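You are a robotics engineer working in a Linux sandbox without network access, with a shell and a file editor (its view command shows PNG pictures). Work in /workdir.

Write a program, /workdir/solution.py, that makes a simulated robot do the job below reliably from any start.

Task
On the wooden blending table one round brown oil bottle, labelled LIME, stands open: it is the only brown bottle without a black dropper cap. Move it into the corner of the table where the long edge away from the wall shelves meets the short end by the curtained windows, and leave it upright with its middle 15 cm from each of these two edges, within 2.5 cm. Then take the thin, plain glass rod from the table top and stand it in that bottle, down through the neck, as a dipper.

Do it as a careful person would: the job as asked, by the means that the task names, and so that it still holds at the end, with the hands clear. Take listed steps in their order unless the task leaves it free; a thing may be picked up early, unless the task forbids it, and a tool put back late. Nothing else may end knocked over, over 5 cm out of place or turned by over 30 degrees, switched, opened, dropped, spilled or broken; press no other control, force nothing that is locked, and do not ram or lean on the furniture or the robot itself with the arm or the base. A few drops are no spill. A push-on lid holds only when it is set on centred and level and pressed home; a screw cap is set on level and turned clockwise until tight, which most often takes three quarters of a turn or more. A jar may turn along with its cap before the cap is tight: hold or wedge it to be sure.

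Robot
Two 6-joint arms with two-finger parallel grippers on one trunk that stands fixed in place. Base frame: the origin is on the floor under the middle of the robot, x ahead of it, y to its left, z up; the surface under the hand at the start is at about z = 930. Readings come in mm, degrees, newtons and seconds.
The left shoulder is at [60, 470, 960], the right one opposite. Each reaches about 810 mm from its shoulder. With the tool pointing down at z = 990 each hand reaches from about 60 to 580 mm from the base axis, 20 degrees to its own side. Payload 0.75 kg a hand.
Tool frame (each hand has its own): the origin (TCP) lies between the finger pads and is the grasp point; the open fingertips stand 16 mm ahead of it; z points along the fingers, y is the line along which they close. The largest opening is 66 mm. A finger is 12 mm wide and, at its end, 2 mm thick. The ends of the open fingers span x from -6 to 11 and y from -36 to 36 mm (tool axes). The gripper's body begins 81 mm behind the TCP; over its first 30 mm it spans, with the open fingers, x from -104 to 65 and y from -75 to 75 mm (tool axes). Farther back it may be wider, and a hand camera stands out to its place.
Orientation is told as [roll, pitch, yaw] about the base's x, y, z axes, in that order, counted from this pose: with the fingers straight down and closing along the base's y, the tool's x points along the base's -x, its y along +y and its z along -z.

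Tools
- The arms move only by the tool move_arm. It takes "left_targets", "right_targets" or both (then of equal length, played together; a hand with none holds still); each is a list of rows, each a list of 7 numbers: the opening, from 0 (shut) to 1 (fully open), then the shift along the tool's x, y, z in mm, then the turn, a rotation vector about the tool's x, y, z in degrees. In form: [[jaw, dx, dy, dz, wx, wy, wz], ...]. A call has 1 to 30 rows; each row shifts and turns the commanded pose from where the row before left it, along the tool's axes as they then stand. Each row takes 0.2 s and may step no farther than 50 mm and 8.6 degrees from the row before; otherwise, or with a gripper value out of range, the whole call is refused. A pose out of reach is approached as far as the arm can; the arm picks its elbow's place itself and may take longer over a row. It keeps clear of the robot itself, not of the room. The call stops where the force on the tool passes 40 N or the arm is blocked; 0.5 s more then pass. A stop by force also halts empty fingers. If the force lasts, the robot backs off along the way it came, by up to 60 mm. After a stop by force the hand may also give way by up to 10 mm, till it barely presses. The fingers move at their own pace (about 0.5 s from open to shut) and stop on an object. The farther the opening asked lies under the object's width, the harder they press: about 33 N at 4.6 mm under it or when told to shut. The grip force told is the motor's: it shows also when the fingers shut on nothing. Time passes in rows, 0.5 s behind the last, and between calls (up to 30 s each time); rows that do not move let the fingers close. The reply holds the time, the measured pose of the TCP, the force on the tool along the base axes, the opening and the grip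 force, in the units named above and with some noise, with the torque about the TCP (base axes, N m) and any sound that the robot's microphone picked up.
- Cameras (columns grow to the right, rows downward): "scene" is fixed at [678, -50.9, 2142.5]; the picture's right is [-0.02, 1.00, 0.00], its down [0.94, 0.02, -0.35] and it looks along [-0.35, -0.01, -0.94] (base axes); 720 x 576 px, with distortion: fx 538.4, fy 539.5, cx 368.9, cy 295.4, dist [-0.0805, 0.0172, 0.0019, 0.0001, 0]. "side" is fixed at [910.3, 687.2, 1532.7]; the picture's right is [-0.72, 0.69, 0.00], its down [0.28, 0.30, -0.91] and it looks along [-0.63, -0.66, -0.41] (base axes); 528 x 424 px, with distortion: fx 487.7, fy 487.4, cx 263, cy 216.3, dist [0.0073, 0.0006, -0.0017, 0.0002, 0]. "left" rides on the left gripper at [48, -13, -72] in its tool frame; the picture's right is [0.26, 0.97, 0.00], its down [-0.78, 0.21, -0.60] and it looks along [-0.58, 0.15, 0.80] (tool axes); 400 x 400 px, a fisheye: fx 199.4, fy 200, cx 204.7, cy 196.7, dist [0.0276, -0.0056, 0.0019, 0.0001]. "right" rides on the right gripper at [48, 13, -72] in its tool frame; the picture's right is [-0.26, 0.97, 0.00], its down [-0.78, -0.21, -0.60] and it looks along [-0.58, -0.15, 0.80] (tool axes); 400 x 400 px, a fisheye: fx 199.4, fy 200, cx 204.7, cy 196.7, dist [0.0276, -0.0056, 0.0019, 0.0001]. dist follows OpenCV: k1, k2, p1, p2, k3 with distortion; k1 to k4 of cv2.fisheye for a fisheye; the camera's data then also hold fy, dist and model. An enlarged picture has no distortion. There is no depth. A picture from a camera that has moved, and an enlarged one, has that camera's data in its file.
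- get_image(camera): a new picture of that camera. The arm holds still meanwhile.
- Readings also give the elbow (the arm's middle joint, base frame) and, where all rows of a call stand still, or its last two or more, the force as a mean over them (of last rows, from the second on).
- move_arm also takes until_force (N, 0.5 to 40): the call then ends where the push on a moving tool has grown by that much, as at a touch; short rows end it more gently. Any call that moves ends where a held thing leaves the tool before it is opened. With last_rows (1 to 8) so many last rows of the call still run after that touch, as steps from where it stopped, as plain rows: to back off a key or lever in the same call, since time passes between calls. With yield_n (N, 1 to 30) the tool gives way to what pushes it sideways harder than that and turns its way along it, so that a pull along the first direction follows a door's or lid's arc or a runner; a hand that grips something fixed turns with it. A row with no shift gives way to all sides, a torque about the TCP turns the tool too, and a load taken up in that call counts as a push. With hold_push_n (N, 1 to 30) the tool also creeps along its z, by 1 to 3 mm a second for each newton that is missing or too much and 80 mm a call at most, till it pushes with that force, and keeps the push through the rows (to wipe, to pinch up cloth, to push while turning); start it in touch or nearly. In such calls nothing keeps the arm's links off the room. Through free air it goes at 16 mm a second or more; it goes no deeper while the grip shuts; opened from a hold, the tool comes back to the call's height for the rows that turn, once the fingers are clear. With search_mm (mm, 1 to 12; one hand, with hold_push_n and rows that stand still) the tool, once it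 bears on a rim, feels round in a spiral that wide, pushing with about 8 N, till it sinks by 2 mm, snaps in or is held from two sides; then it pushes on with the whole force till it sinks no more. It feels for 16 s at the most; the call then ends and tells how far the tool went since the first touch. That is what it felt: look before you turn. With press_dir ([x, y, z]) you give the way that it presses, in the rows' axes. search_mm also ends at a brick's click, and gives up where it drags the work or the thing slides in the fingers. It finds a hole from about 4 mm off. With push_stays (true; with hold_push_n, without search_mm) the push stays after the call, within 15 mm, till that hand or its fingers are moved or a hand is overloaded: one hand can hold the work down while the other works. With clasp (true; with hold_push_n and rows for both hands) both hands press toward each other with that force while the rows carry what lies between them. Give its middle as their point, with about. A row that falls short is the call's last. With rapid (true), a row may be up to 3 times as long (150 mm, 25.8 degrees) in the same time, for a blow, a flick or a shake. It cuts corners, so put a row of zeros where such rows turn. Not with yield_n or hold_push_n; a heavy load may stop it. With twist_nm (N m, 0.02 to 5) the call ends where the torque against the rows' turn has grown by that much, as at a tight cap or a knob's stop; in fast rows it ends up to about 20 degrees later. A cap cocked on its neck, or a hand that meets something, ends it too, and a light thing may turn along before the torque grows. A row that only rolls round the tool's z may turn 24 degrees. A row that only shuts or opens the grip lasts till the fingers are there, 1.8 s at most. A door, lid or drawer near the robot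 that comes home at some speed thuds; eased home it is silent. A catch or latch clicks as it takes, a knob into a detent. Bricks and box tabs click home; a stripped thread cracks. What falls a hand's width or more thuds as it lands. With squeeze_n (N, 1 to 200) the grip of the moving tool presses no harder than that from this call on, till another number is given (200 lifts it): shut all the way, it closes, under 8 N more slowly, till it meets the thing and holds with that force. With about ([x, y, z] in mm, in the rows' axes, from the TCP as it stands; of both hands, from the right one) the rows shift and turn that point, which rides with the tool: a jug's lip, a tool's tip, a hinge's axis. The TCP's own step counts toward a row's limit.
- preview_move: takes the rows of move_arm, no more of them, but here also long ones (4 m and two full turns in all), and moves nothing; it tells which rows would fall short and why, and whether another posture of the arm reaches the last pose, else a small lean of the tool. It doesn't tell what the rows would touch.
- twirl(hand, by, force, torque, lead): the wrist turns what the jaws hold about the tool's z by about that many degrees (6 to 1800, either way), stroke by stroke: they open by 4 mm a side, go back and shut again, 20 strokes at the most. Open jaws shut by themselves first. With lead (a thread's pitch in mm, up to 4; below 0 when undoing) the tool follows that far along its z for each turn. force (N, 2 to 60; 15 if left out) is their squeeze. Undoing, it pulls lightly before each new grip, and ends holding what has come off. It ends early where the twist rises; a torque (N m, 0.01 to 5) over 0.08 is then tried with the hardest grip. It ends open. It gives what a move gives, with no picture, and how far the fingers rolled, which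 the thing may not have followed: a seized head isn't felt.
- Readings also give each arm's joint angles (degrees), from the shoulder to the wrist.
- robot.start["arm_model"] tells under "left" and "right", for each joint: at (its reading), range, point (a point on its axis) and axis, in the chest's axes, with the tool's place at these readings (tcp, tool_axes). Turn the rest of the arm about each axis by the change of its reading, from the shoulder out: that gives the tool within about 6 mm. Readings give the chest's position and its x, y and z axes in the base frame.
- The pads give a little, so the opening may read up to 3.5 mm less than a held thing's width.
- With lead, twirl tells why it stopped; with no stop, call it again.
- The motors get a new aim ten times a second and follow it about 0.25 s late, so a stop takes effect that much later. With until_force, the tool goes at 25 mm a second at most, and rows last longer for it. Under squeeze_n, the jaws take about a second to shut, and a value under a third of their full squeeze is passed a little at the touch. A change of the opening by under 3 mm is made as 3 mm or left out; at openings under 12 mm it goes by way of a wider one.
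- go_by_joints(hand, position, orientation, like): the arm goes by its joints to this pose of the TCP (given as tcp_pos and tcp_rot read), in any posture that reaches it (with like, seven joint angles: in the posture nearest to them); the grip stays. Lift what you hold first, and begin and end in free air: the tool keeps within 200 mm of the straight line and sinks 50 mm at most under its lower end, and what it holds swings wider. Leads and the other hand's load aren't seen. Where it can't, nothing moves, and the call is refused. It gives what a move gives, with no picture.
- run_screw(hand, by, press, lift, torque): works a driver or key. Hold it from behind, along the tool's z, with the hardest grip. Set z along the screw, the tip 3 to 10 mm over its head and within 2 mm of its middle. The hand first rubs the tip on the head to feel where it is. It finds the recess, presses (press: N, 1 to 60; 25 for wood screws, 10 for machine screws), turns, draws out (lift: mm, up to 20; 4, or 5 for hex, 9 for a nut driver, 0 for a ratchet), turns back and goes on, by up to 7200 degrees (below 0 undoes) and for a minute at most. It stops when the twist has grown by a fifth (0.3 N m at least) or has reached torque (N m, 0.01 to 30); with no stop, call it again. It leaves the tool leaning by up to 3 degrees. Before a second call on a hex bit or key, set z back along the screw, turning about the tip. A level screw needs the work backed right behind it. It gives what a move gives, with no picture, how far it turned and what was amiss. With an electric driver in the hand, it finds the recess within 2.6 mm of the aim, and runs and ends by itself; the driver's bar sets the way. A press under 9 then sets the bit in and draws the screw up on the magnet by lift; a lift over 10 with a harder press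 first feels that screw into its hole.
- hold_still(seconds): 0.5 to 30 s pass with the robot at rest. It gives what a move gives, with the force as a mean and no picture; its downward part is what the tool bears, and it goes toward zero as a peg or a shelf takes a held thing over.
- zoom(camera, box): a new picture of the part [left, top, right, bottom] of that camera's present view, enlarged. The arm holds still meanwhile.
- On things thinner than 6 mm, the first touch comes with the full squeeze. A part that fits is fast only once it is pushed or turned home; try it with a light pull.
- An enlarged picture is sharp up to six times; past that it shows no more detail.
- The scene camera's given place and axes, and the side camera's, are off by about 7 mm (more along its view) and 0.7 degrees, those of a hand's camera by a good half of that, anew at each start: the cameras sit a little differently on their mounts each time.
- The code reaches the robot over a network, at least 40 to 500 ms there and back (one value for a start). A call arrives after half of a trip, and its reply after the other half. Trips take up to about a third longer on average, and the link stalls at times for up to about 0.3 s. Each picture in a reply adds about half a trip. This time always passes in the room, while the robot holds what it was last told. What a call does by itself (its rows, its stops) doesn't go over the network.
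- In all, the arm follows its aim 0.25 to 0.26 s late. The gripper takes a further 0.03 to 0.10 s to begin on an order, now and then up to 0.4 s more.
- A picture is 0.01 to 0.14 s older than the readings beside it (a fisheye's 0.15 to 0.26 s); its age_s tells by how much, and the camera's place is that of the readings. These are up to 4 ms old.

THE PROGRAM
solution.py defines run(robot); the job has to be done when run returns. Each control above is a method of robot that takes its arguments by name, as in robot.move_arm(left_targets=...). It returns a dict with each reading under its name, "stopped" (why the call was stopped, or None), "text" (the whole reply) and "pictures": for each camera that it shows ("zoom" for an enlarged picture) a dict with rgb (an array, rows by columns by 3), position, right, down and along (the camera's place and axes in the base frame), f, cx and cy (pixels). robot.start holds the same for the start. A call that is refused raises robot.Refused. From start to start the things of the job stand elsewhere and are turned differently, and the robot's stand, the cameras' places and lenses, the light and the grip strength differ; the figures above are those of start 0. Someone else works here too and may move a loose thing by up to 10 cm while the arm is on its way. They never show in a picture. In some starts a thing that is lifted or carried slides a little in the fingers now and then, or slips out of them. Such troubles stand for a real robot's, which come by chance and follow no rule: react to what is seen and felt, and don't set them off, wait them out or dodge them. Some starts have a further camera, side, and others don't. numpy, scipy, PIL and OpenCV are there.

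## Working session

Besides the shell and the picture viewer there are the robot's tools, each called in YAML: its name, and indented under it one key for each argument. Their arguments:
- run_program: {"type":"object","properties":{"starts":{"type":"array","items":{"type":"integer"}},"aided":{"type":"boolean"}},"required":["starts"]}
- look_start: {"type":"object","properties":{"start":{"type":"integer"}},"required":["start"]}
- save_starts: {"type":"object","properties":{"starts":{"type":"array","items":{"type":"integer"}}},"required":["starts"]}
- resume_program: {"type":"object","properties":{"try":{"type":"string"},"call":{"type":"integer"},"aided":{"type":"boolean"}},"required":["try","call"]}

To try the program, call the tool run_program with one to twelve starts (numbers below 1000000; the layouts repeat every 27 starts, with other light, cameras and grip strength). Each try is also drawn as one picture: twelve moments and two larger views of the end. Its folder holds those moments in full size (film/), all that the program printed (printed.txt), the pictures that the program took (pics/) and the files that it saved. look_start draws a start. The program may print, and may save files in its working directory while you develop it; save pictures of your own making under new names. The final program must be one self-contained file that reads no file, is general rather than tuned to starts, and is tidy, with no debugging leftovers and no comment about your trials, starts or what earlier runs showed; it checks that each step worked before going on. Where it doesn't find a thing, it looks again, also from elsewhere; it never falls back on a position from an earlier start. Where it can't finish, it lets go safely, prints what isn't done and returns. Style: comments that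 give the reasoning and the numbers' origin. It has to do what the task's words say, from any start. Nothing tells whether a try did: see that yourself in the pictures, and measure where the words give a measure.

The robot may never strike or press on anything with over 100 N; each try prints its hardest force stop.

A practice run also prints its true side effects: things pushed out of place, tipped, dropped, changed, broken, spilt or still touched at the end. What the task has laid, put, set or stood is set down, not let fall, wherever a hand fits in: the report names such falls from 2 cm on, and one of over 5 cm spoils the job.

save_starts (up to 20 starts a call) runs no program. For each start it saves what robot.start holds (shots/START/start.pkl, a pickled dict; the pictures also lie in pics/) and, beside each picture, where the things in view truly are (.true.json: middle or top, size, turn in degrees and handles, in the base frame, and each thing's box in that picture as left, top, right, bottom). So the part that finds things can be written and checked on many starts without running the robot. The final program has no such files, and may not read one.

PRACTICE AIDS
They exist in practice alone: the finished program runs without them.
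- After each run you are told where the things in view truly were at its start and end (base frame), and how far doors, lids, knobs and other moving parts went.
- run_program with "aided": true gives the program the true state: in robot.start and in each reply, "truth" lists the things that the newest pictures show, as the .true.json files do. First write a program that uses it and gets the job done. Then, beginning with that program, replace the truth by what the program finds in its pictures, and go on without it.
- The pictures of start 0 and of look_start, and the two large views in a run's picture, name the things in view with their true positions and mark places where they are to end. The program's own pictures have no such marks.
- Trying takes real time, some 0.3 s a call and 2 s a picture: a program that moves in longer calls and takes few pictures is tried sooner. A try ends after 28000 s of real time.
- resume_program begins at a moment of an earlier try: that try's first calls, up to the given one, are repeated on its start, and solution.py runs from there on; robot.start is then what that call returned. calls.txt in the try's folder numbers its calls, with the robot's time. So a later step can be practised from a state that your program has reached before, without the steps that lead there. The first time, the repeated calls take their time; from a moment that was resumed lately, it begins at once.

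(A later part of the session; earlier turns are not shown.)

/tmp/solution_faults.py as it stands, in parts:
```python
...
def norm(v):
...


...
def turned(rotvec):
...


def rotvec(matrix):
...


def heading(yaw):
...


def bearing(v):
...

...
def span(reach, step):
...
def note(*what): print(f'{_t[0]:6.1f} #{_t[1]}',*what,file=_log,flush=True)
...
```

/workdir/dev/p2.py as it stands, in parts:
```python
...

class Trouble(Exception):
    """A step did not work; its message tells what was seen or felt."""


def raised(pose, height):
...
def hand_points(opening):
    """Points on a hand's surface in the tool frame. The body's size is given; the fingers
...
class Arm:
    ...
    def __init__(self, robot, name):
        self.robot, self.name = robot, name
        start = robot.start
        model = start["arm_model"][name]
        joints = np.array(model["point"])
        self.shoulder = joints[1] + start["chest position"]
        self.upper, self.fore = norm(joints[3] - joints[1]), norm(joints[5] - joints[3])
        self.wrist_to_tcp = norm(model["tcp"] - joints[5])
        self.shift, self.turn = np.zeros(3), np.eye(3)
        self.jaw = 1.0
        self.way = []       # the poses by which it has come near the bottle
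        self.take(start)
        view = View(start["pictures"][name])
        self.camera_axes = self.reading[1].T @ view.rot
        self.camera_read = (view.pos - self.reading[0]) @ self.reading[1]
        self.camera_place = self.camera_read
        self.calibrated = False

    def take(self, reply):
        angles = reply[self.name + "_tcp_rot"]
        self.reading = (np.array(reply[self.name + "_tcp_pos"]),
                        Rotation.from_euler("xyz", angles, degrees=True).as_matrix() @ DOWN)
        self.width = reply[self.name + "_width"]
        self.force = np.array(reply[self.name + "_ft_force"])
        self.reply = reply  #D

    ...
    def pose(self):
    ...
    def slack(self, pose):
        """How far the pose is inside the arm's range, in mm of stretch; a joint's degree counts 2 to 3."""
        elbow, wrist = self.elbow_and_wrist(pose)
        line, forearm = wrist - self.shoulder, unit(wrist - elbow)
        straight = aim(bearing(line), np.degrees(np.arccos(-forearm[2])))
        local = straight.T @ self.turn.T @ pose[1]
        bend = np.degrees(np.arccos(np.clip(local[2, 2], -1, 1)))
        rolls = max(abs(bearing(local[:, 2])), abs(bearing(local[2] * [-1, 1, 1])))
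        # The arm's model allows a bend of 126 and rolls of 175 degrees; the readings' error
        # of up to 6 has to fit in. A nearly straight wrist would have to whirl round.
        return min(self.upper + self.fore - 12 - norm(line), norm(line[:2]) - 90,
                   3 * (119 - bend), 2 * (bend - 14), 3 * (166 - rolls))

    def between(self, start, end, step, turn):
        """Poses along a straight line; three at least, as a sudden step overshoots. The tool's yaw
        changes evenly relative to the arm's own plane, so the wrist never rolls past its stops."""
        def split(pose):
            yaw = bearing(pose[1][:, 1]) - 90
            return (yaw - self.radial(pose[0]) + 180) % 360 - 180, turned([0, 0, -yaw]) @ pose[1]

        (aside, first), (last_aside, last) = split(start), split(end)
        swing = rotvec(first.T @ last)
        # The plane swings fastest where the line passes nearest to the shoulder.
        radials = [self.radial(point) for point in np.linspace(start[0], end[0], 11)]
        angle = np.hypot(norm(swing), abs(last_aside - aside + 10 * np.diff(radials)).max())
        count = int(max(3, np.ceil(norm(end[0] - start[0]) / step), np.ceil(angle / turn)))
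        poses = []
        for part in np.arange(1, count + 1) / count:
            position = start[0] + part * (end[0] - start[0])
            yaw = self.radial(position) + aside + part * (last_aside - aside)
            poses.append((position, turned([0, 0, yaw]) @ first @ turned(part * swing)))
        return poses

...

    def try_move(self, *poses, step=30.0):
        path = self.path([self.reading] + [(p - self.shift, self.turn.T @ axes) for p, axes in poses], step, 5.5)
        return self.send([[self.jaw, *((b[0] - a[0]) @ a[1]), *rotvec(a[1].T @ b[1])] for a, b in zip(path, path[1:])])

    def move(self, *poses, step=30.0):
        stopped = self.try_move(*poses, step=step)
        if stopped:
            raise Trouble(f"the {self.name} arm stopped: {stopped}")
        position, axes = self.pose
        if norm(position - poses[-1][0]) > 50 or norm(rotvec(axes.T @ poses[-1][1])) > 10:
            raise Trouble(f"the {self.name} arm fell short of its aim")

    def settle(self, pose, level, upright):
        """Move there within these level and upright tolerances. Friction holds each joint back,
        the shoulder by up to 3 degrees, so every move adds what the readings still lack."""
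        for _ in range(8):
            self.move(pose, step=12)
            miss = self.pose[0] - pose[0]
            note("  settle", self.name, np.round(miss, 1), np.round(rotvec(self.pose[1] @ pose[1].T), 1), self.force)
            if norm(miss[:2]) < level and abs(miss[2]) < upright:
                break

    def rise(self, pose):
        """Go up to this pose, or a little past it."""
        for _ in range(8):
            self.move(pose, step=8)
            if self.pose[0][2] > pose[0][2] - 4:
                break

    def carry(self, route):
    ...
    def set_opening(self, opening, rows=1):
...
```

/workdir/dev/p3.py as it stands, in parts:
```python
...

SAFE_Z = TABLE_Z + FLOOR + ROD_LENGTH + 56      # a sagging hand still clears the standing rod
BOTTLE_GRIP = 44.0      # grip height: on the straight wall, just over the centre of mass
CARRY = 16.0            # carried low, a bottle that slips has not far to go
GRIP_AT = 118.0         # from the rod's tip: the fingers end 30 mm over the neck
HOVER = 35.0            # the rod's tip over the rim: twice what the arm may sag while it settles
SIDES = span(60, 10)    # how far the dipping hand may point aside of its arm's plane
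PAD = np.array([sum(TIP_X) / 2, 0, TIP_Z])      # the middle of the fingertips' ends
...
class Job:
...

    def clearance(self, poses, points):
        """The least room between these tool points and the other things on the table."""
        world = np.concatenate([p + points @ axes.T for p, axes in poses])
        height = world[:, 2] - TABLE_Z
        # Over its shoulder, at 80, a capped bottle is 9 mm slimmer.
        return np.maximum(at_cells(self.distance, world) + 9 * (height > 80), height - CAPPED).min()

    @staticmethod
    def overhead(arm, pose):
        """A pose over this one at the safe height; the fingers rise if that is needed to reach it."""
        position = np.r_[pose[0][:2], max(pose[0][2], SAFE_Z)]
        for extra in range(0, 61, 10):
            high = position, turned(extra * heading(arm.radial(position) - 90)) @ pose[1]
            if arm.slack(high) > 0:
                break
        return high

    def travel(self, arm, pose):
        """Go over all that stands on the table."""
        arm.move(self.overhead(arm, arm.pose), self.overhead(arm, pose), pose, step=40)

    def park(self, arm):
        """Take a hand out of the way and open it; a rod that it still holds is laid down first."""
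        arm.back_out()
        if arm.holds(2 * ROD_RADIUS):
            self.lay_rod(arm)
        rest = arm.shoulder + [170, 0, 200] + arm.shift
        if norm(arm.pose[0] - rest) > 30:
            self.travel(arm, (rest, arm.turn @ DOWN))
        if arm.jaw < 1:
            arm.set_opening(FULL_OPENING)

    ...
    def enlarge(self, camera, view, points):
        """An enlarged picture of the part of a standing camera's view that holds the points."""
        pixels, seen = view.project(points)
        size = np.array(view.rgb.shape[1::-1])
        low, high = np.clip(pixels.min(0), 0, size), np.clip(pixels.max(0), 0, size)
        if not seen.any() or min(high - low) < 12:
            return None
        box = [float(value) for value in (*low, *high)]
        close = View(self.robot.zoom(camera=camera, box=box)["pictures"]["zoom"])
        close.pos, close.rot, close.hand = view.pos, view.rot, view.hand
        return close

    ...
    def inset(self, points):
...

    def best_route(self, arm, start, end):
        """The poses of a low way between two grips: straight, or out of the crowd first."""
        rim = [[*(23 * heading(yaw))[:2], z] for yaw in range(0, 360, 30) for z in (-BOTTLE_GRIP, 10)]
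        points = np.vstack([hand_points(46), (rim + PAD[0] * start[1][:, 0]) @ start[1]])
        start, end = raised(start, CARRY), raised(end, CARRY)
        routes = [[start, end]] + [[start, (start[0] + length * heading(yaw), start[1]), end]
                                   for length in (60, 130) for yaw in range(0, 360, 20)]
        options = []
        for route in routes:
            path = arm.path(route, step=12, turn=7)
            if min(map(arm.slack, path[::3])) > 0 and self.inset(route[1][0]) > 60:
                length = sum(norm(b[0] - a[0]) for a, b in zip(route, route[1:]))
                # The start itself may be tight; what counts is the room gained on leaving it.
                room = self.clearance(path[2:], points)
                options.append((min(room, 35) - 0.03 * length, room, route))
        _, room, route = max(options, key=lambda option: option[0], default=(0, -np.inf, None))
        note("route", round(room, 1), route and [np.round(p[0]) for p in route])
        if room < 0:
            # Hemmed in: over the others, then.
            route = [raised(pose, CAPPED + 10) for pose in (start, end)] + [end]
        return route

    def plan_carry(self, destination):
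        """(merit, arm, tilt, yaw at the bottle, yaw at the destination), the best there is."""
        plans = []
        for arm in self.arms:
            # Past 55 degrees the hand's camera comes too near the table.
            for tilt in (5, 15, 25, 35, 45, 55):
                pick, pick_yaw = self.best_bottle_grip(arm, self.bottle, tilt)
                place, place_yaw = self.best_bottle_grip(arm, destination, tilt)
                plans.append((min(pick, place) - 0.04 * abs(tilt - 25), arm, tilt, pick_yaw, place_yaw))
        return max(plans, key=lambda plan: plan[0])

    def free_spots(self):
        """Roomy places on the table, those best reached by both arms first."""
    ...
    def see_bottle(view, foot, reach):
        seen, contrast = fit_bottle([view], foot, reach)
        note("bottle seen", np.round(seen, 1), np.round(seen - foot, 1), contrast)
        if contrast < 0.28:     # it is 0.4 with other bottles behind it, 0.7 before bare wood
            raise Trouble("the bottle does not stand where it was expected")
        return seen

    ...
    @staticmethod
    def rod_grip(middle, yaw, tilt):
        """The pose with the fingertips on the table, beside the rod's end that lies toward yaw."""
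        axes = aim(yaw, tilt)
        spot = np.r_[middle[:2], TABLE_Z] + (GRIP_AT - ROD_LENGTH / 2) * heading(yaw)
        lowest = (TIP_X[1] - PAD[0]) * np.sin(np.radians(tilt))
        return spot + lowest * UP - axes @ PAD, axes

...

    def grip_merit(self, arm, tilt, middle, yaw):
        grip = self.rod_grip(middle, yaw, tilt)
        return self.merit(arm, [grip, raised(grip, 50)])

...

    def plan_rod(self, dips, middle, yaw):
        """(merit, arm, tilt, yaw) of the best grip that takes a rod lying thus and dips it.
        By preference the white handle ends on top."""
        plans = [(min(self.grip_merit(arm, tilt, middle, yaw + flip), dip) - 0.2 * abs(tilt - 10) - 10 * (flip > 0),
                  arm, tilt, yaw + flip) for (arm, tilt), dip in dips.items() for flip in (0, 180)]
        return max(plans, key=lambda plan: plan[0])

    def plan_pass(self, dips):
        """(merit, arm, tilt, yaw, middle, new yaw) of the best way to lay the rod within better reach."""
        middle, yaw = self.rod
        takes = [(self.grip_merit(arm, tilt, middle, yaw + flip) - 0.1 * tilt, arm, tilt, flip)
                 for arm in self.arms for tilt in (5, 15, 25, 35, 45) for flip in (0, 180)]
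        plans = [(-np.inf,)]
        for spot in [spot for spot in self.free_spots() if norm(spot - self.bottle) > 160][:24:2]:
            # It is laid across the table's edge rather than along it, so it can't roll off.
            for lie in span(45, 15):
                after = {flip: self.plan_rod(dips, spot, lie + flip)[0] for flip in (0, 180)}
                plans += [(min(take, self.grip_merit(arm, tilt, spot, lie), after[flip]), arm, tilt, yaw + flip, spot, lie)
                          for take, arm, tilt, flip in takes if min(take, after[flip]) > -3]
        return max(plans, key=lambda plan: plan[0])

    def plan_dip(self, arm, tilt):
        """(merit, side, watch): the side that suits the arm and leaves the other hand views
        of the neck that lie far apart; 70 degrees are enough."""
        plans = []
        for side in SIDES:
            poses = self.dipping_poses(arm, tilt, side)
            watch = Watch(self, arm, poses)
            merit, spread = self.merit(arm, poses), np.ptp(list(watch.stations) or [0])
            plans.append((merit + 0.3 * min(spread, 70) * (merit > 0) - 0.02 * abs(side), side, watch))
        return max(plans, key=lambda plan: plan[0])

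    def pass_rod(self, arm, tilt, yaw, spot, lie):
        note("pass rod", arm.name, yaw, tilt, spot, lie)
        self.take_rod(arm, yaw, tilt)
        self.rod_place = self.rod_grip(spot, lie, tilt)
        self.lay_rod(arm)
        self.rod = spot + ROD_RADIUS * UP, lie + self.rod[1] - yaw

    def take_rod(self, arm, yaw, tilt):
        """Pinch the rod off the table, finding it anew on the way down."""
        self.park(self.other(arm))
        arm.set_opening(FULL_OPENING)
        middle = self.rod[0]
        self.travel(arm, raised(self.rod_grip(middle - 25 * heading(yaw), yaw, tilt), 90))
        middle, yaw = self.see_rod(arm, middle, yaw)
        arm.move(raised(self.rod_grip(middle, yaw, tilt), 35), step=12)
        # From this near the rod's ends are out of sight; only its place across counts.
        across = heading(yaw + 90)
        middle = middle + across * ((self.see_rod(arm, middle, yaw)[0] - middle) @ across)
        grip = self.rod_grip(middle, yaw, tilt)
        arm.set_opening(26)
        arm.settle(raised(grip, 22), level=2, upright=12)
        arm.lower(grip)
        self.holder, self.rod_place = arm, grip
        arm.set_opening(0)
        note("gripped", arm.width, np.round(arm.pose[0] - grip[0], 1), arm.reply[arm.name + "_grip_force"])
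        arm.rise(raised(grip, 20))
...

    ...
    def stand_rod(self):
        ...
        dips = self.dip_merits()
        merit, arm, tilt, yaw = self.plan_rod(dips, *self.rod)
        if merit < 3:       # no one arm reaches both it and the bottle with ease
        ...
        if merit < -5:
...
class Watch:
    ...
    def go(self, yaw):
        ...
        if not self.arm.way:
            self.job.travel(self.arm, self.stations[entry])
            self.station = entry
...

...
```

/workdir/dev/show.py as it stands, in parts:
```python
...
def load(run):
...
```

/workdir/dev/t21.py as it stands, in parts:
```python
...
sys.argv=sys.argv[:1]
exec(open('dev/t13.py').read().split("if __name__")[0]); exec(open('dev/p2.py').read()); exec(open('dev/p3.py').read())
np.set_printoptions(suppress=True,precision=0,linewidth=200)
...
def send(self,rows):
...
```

resume_program:
  try: "017_start3"
  call: 310

```text
start 3: the program ran to its end; ended at 549 s after 2 calls; force stops 1, the hardest at 40 N; side effects: glass rod is still touched; picture: runs/018_start3/film.png
truly, at the start (base frame, mm): dropper bottle middle [425.0, -39.0, 977.0], turned -87.0 degrees; blending table left end top [360.0, -250.0, 930.0], turned -90.0 degrees; glass rod middle [340.0, -150.0, 933.0], turned -90.0 degrees; dropper cap middle [420.0, -350.0, 985.0], turned -90.0 degrees; dropper cap middle [562.0, -393.0, 1004.0], turned -43.0 degrees; dropper cap middle [576.0, -455.0, 1004.0], turned 167.0 degrees; dropper cap middle [568.0, -344.0, 1004.0], turned -133.0 degrees; dropper bottle middle [562.0, -393.0, 977.0], turned -43.0 degrees; dropper bottle middle [576.0, -455.0, 977.0], turned 167.0 degrees; dropper cap middle [568.0, -291.0, 1004.0], turned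 72.0 degrees; dropper bottle middle [568.0, -344.0, 977.0], turned -133.0 degrees; dropper bottle middle [568.0, -291.0, 977.0], turned 72.0 degrees; dropper bottle middle [666.0, -450.0, 994.0], turned 146.0 degrees; dropper cap middle [623.0, -252.0, 1004.0], turned 142.0 degrees; dropper bottle middle [666.0, -501.0, 994.0], turned -145.0 degrees; dropper cap middle [680.0, -563.0, 1004.0], turned 162.0 degrees
truly, at the end (base frame, mm): dropper bottle middle [383.0, 149.0, 977.0], turned -96.0 degrees; blending table left end top [360.0, -250.0, 930.0], turned -90.0 degrees; glass rod middle [388.0, -151.0, 1027.0], turned -77.0 degrees; dropper cap middle [527.0, -149.0, 1004.0], turned -126.0 degrees; dropper bottle middle [527.0, -149.0, 977.0], turned -126.0 degrees; dropper cap middle [420.0, -350.0, 985.0], turned -90.0 degrees; dropper cap middle [575.0, -55.0, 1004.0], turned -73.0 degrees; dropper cap middle [568.0, -291.0, 1004.0], turned 72.0 degrees; dropper bottle middle [575.0, -55.0, 977.0], turned -73.0 degrees; dropper bottle middle [568.0, -291.0, 977.0], turned 72.0 degrees; dropper bottle middle [622.0, -160.0, 994.0], turned 35.0 degrees; dropper cap middle [568.0, -344.0, 1004.0], turned -133.0 degrees; dropper cap middle [623.0, -252.0, 1004.0], turned 142.0 degrees; dropper bottle middle [568.0, -344.0, 977.0], turned -133.0 degrees; dropper bottle middle [623.0, -252.0, 977.0], turned 142.0 degrees; dropper cap middle [562.0, -393.0, 1004.0], turned -43.0 degrees
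[407.6, -116.6, 1112.8] [-4.7, -1.8, -165.4] [43.5, 44.6, 0.0, 8.4, 6.1, 126.0, -147.5]
None [355.3, -169.0, 1098.8] [-4.0, -3.7, -165.3] [43.1, 14.4, 0.0, 63.7, 5.4, 103.2, -150.4] 4.7 1.8999999999999773
None [350.7, -167.8, 1038.2] [43.7, 12.8, 0.0, 77.7, 5.1, 91.0, -150.5]
```

```bash
cd /workdir && python3 - <<'E'
def sub(p,a,b):
    assert p.count(a)==1,(p.count(a),a)
    return p.replace(a,b)
p=open('dev/p2.py').read()
p=sub(p,'''        self.wrist_to_tcp = norm(model["tcp"] - joints[5])
''','''        self.wrist_to_tcp = norm(model["tcp"] - joints[5])
        self.stretch = self.upper + self.fore - 12      # the elbow stays bent by over 20 degrees
''')
p=sub(p,"return min(self.upper + self.fore - 12 - norm(line), norm(line[:2]) - 90,\n                   3 * (119 - bend), 2 * (bend - 14), 3 * (166 - rolls))",
        "return min(self.stretch - norm(line), norm(line[:2]) - 90,\n                   3 * (119 - bend), 2 * (bend - 14), 3 * (166 - rolls))")
p=sub(p,'''        angles = reply[self.name + "_tcp_rot"]
        self.reading = (np.array(reply[self.name + "_tcp_pos"]),
                        Rotation.from_euler("xyz", angles, degrees=True).as_matrix() @ DOWN)
''','''        self.joints, self.angles = reply[self.name + "_joint angles"], reply[self.name + "_tcp_rot"]
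        self.reading = (np.array(reply[self.name + "_tcp_pos"]),
                        Rotation.from_euler("xyz", self.angles, degrees=True).as_matrix() @ DOWN)
''')
p=sub(p,'''    def try_move(self, *poses, step=30.0):
        path = self.path([self.reading] + [(p - self.shift, self.turn.T @ axes) for p, axes in poses], step, 5.5)
        return self.send([[self.jaw, *((b[0] - a[0]) @ a[1]), *rotvec(a[1].T @ b[1])] for a, b in zip(path, path[1:])])

    def move(self, *poses, step=30.0):
        stopped = self.try_move(*poses, step=step)
        if stopped:
            raise''','''    def try_move(self, *poses, step=30.0):
        """Go through the poses; where the line between two would overstretch the arm, it bends
        toward the shoulder. Returns why the robot stopped early, if it did."""
        def to_wrist(pose):
            return pose[0] - self.wrist_to_tcp * pose[1][:, 2] - self.shoulder

        def drawn_in(pose):
            line = to_wrist(pose)
            excess = norm(line[:2]) - np.sqrt(max(limit ** 2 - line[2] ** 2, 0))
            return pose[0] - max(excess, 0) * heading(bearing(line)), pose[1]

        corners = [self.reading] + [(p - self.shift, self.turn.T @ axes) for p, axes in poses]
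        limit = max(self.stretch, *(norm(to_wrist(pose)) for pose in corners))
        path, rows = list(map(drawn_in, self.path(corners, step, 5.5))), []
        for a, b in zip(path, path[1:]):
            row = np.r_[(b[0] - a[0]) @ a[1], rotvec(a[1].T @ b[1])]
            parts = int(norm(row[:3]) // 48) + 1        # a row may be 50 long
            rows += [[self.jaw, *row / parts]] * parts
        return self.send(rows)

    def move(self, *poses, step=30.0):
        stopped = self.try_move(*poses, step=step)
        if stopped and self.joints[3] < 12:
            # At a straight elbow, friction reads as a force that stops every move of the tool.
            nearer = self.reading[0] + 30 * UP - 80 * heading(self.radial(self.reading[0]))
            self.take(self.robot.go_by_joints(hand=self.name, position=nearer.tolist(),
                                              orientation=self.angles, like=self.joints))
        if stopped:
            raise''')
open('dev/p2.py','w').write(p)

p=open('dev/p3.py').read()
p=sub(p,'''    @staticmethod
    def overhead(arm, pose):
        """A pose over this one at the safe height; the fingers rise if that is needed to reach it."""
        position = np.r_[pose[0][:2], max(pose[0][2], SAFE_Z)]
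        for extra in range(0, 61, 10):
            high = position, turned(extra * heading(arm.radial(position) - 90)) @ pose[1]
            if arm.slack(high) > 0:
                break
        return high

    def travel(self, arm, pose):
        """Go over all that stands on the table."""
        arm.move(self.overhead(arm, arm.pose), self.overhead(arm, pose), pose, step=40)

''','')
p=p.replace("self.overhead(arm, ","arm.overhead(").replace("self.job.travel(self.arm, ","self.arm.travel(").replace("self.travel(arm, ","arm.travel(")
p=sub(p,"SAFE_Z = TABLE_Z + FLOOR + ROD_LENGTH + 56      # a sagging hand still clears the standing rod\n","")
p=sub(p,"GRIP_AT = 118.0         # from the rod's tip: the fingers end 30 mm over the neck\n",
        "GRIP_AT = 118.0         # from the rod's tip: the fingers end 30 mm over the neck\nALONG = GRIP_AT - ROD_LENGTH / 2    # the same, from its middle\n")
# routes
a=p.index("    def best_route("); b=p.index("    def plan_carry(")
p=p[:a]+'''    def best_route(self, arm, start, end):
        """The poses of a low way between two grips: straight, or out of the crowd first."""
        rim = [[*(23 * heading(yaw))[:2], z] for yaw in range(0, 360, 30) for z in (-BOTTLE_GRIP, 10)]
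        points = np.vstack([hand_points(46), (rim + PAD[0] * start[1][:, 0]) @ start[1]])
        start, end = raised(start, CARRY), raised(end, CARRY)
        vias = [(start[0] + length * heading(yaw), start[1]) for length in (60, 130) for yaw in range(0, 360, 20)]
        vias = [via for via in vias if self.inset(via[0]) > 60]
        low = [[start, end]] + [[start, via, end] for via in vias]
        # Only a bottle that is hemmed in goes over its neighbours, and no farther than it must.
        high = [[start, raised(start, CAPPED), raised(via, CAPPED), via, end] for via in vias]
        for routes, least_room in ((low, 0), (high, -3)):
            options = []
            for route in routes:
                path = arm.path(route, step=12, turn=7)
                # The start itself may be tight; what counts is the room gained on leaving it.
                room = self.clearance(path[2:], points)
                if room > least_room and min(map(arm.slack, path[::3])) > 0:
                    length = sum(norm(b[0] - a[0]) for a, b in zip(route, route[1:]))
                    options.append((min(room, 35) - 0.03 * length, route))
            if options:
                note("route", max(o[0] for o in options), [np.round(p[0]) for p in max(options, key=lambda option: option[0])[1]])
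                return max(options, key=lambda option: option[0])[1]
        raise Trouble("there is no free way for the bottle")

'''+p[b:]
p=sub(p,'''        if contrast < 0.28:     # it is 0.4 with other bottles behind it, 0.7 before bare wood
''','''        # Its contrast is 0.4 with other bottles behind it, 0.7 before bare wood.
        if contrast < 0.28 or abs(seen - foot).max() >= reach:
''')
p=sub(p,'''    def rod_grip(middle, yaw, tilt):
        """The pose with the fingertips on the table, beside the rod's end that lies toward yaw."""
        axes = aim(yaw, tilt)
        spot = np.r_[middle[:2], TABLE_Z] + (GRIP_AT - ROD_LENGTH / 2) * heading(yaw)
''','''    def rod_grip(middle, yaw, tilt, along):
        """The pose with the fingertips on the table beside the rod, this far toward yaw from its middle."""
        axes = aim(yaw, tilt)
        spot = np.r_[middle[:2], TABLE_Z] + along * heading(yaw)
''')
p=sub(p,'''    def grip_merit(self, arm, tilt, middle, yaw):
        grip = self.rod_grip(middle, yaw, tilt)
''','''    def grip_merit(self, arm, middle, yaw, tilt, along):
        grip = self.rod_grip(middle, yaw, tilt, along)
''')
a=p.index("    def plan_rod("); b=p.index("    def plan_dip(")
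p=p[:a]+'''    def plan_rod(self, dips, middle, yaw):
        """(merit, arm, yaw, tilt) of the best grip that takes a rod lying thus and dips it.
        By preference the white handle ends on top."""
        plans = [(min(self.grip_merit(arm, middle, yaw + flip, tilt, ALONG), dip)
                  - 0.2 * abs(tilt - 10) - 10 * (flip > 0), arm, yaw + flip, tilt)
                 for (arm, tilt), dip in dips.items() for flip in (0, 180)]
        return max(plans, key=lambda plan: plan[0])

    def plan_pass(self, dips):
        """(merit, arm, yaw, tilt, along, new middle, new yaw) of the best way to lay the rod
        within better reach. For that, any part of it may be gripped."""
        middle, yaw = self.rod
        takes = [(self.grip_merit(arm, middle, yaw + flip, tilt, along) - 0.1 * tilt, arm, flip, tilt, along)
                 for arm in self.arms for flip in (0, 180) for tilt in (5, 15, 25, 35, 45) for along in (0, ALONG, -ALONG)]
        takes = sorted(takes, key=lambda take: -take[0])[:16]
        plans = [(-np.inf,)]
        for spot in [spot for spot in self.free_spots() if norm(spot - self.bottle) > 160][:24:2]:
            # It is laid across the table's edge rather than along it, so it can't roll off.
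            for lie in span(45, 15):
                after = {flip: self.plan_rod(dips, spot, lie + flip)[0] for flip in (0, 180)}
                plans += [(min(take, self.grip_merit(arm, spot, lie, tilt, along), after[flip]),
                           arm, yaw + flip, tilt, along, spot, lie)
                          for take, arm, flip, tilt, along in takes if min(take, after[flip]) > -3]
        return max(plans, key=lambda plan: plan[0])

'''+p[b:]
p=sub(p,'''    def pass_rod(self, arm, tilt, yaw, spot, lie):
        note("pass rod", arm.name, yaw, tilt, spot, lie)
        self.take_rod(arm, yaw, tilt)
        self.rod_place = self.rod_grip(spot, lie, tilt)
''','''    def pass_rod(self, arm, yaw, tilt, along, spot, lie):
        note("pass rod", arm.name, yaw, tilt, along, spot, lie)
        self.take_rod(arm, yaw, tilt, along)
        self.rod_place = self.rod_grip(spot, lie, tilt, along)
''')
p=sub(p,"def take_rod(self, arm, yaw, tilt):","def take_rod(self, arm, yaw, tilt, along):")
p=sub(p,"arm.travel(raised(self.rod_grip(middle - 25 * heading(yaw), yaw, tilt), 90))","arm.travel(arm.eased(raised(self.rod_grip(middle, yaw, tilt, min(along, 13)), 90)))")
p=sub(p,"arm.move(raised(self.rod_grip(middle, yaw, tilt), 35), step=12)","arm.move(raised(self.rod_grip(middle, yaw, tilt, along), 35), step=12)")
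p=sub(p,"        grip = self.rod_grip(middle, yaw, tilt)\n        arm.set_opening(26)","        grip = self.rod_grip(middle, yaw, tilt, along)\n        arm.set_opening(26)")
p=p.replace("merit, arm, tilt, yaw = self.plan_rod","merit, arm, yaw, tilt = self.plan_rod")
p=sub(p,"        self.take_rod(arm, yaw, tilt)\n        grip = self.rod_place","        self.take_rod(arm, yaw, tilt, ALONG)\n        grip = self.rod_place")
open('dev/p3.py','w').write(p)

p=open('dev/p2.py').read()
p=sub(p,'''class Trouble(Exception):''','''SAFE_Z = TABLE_Z + FLOOR + ROD_LENGTH + 56      # a sagging hand still clears the standing rod


class Trouble(Exception):''')
p=sub(p,'''    def between(self, start''','''    def eased(self, pose):
        """The pose or, if that is out of range, one with the fingers raised outward and drawn in."""
        radial = self.radial(pose[0])
        options = [(pose[0] - inward * heading(radial), turned(lift * heading(radial - 90)) @ pose[1])
                   for inward in (0, 30, 60) for lift in range(0, 61, 10)]
        return next((option for option in options if self.slack(option) > 0), None) or max(options, key=self.slack)

    def overhead(self, pose):
        return self.eased(raised(pose, max(0, SAFE_Z - pose[0][2])))

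    def between(self, start''')
p=sub(p,'''    def settle(self''','''    def travel(self, pose):
        """Go over all that stands on the table."""
        self.move(self.overhead(self.pose), self.overhead(pose), pose, step=40)

    def settle(self''')
open('dev/p2.py','w').write(p)
E
grep -n "overhead\|travel" dev/p3.py | cut -c1-140; time OMP_NUM_THREADS=1 python3 dev/t21.py 30
```

```text
47:            arm.travel((rest, arm.turn @ DOWN))
84:            arm.travel(pose)
189:            path = arm.path([arm.overhead(hover), hover, grip], step=20, turn=15)
288:        arm.travel(self.bottle_grip(self.bottle, yaw, tilt, 120))
378:        arm.travel(arm.eased(raised(self.rod_grip(middle, yaw, tilt, min(along, 13)), 90)))
403:        arm.travel(raised(self.rod_place, 50))
432:        arm.way = [arm.overhead(grip),
543:            self.arm.travel(self.stations[entry])
569:            if unit(view.pos - self.mouth)[2] < 0.8:        # from overhead a rod is too short
014_start9 goal [435. 289.] bad 0/30

013_start20 goal [446. 185.] bad 2/30
  drop [527. 122.] 63 (-999, 'no arm reaches both the rod and the bottle', '', '')
  drop [ 355. -110.] 248 (-14, 'bend', '', 'right')
013_start4 goal [490. 130.] bad 0/30

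014_start11 goal [394. 202.] bad 0/30

014_start16 goal [367.  52.] bad 0/30

014_start2 goal [436.  79.] bad 0/30

real	1m50.733s
user	3m35.416s
sys	0m2.079s
```

```bash
cd /workdir && python3 - <<'E'
p=open('dev/p3.py').read()
a="        arm.travel(arm.eased(raised(self.rod_grip(middle, yaw, tilt, min(along, 13)), 90)))\n"
assert a in p
p=p.replace(a,"        # Over the middle and 90 up, the camera has the whole rod in view.\n        arm.travel(arm.eased(raised(self.rod_grip(middle, yaw, tilt, min(along, ALONG / 3)), 90)))\n")
open('dev/p3.py','w').write(p)
E
cat > dev/faults.py <<'E'


_KEYS=__KEYS__
_F={'fault':(None,None)}
_run2=run
def run(robot):
    pos=np.array(robot.start['pictures']['scene']['position'])
    _F['fault']=next((k for p,k in _KEYS if norm(pos-p)<0.5),(None,None))
    note('FAULT',_F['fault'])
    _run2(robot)
def _once(kind):
    if _F['fault'][0]!=kind or _F.get('done'): return False
    _F['done']=1; note('INJECT',kind); return True
_move=Arm.move
def _move2(self,*poses,step=30.0):
    if step==25 and _once('drop'):
        _move(self,*poses[:_F['fault'][1]],step=step); self.send([[0.3,0,0,0,0,0,0]]*3); self.send([[0,0,0,0,0,0,0]]*3)
        raise Trouble('injected: held thing left the tool')
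    _move(self,*poses,step=step)
Arm.move=_move2
_lower=Arm.lower
def _lower2(self,pose,past=9.0,steer=True,firm=25.0):
    if past==-2 and pose[0][2]<TABLE_Z+MOUTH+GRIP_AT-5 and _once('rim'):
        off=np.array(_F['fault'][1]); self.move((self.pose[0]+off,self.pose[1])); pose=(pose[0]+off,pose[1])
    return _lower(self,pose,past,steer,firm)
Arm.lower=_lower2
_route=Job.best_route
def _route2(self,arm,start,end):
    if _once('top'):
        d=self.distance; self.distance=np.minimum(d,abs(norm((GRID-start[0])[...,:2])-80)-6).astype(np.float32)
        cl=self.clearance; self.clearance=lambda poses,points: cl(poses,points[-24:])
        try: return _route(self,arm,start,end)
        finally: self.distance=d; del self.clearance
    return _route(self,arm,start,end)
Job.best_route=_route2
E
cat > mkf.py <<'E'
import pickle,sys
F=eval(sys.argv[1])
keys=[([float(x) for x in pickle.load(open(f'/workdir/shots/{s}/start.pkl','rb'))['pictures']['scene']['position']],f) for s,f in F.items()]
open('/workdir/solution.py','w').write(''.join(open(f'/workdir/dev/{n}.py').read() for n in ('p1','p2','p3','dbg','faults')).replace('__KEYS__',repr(keys)))
E
python3 mkf.py "{3:('drop',2),5:('drop',5),14:('drop',3),16:('drop',4),4:('drop',2),9:('drop',3),6:('top',0),21:('top',0),10:('rim',[0,7,0]),11:('rim',[13,0,0])}" && python3 -m py_compile solution.py && echo ok
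```

```text
ok
```

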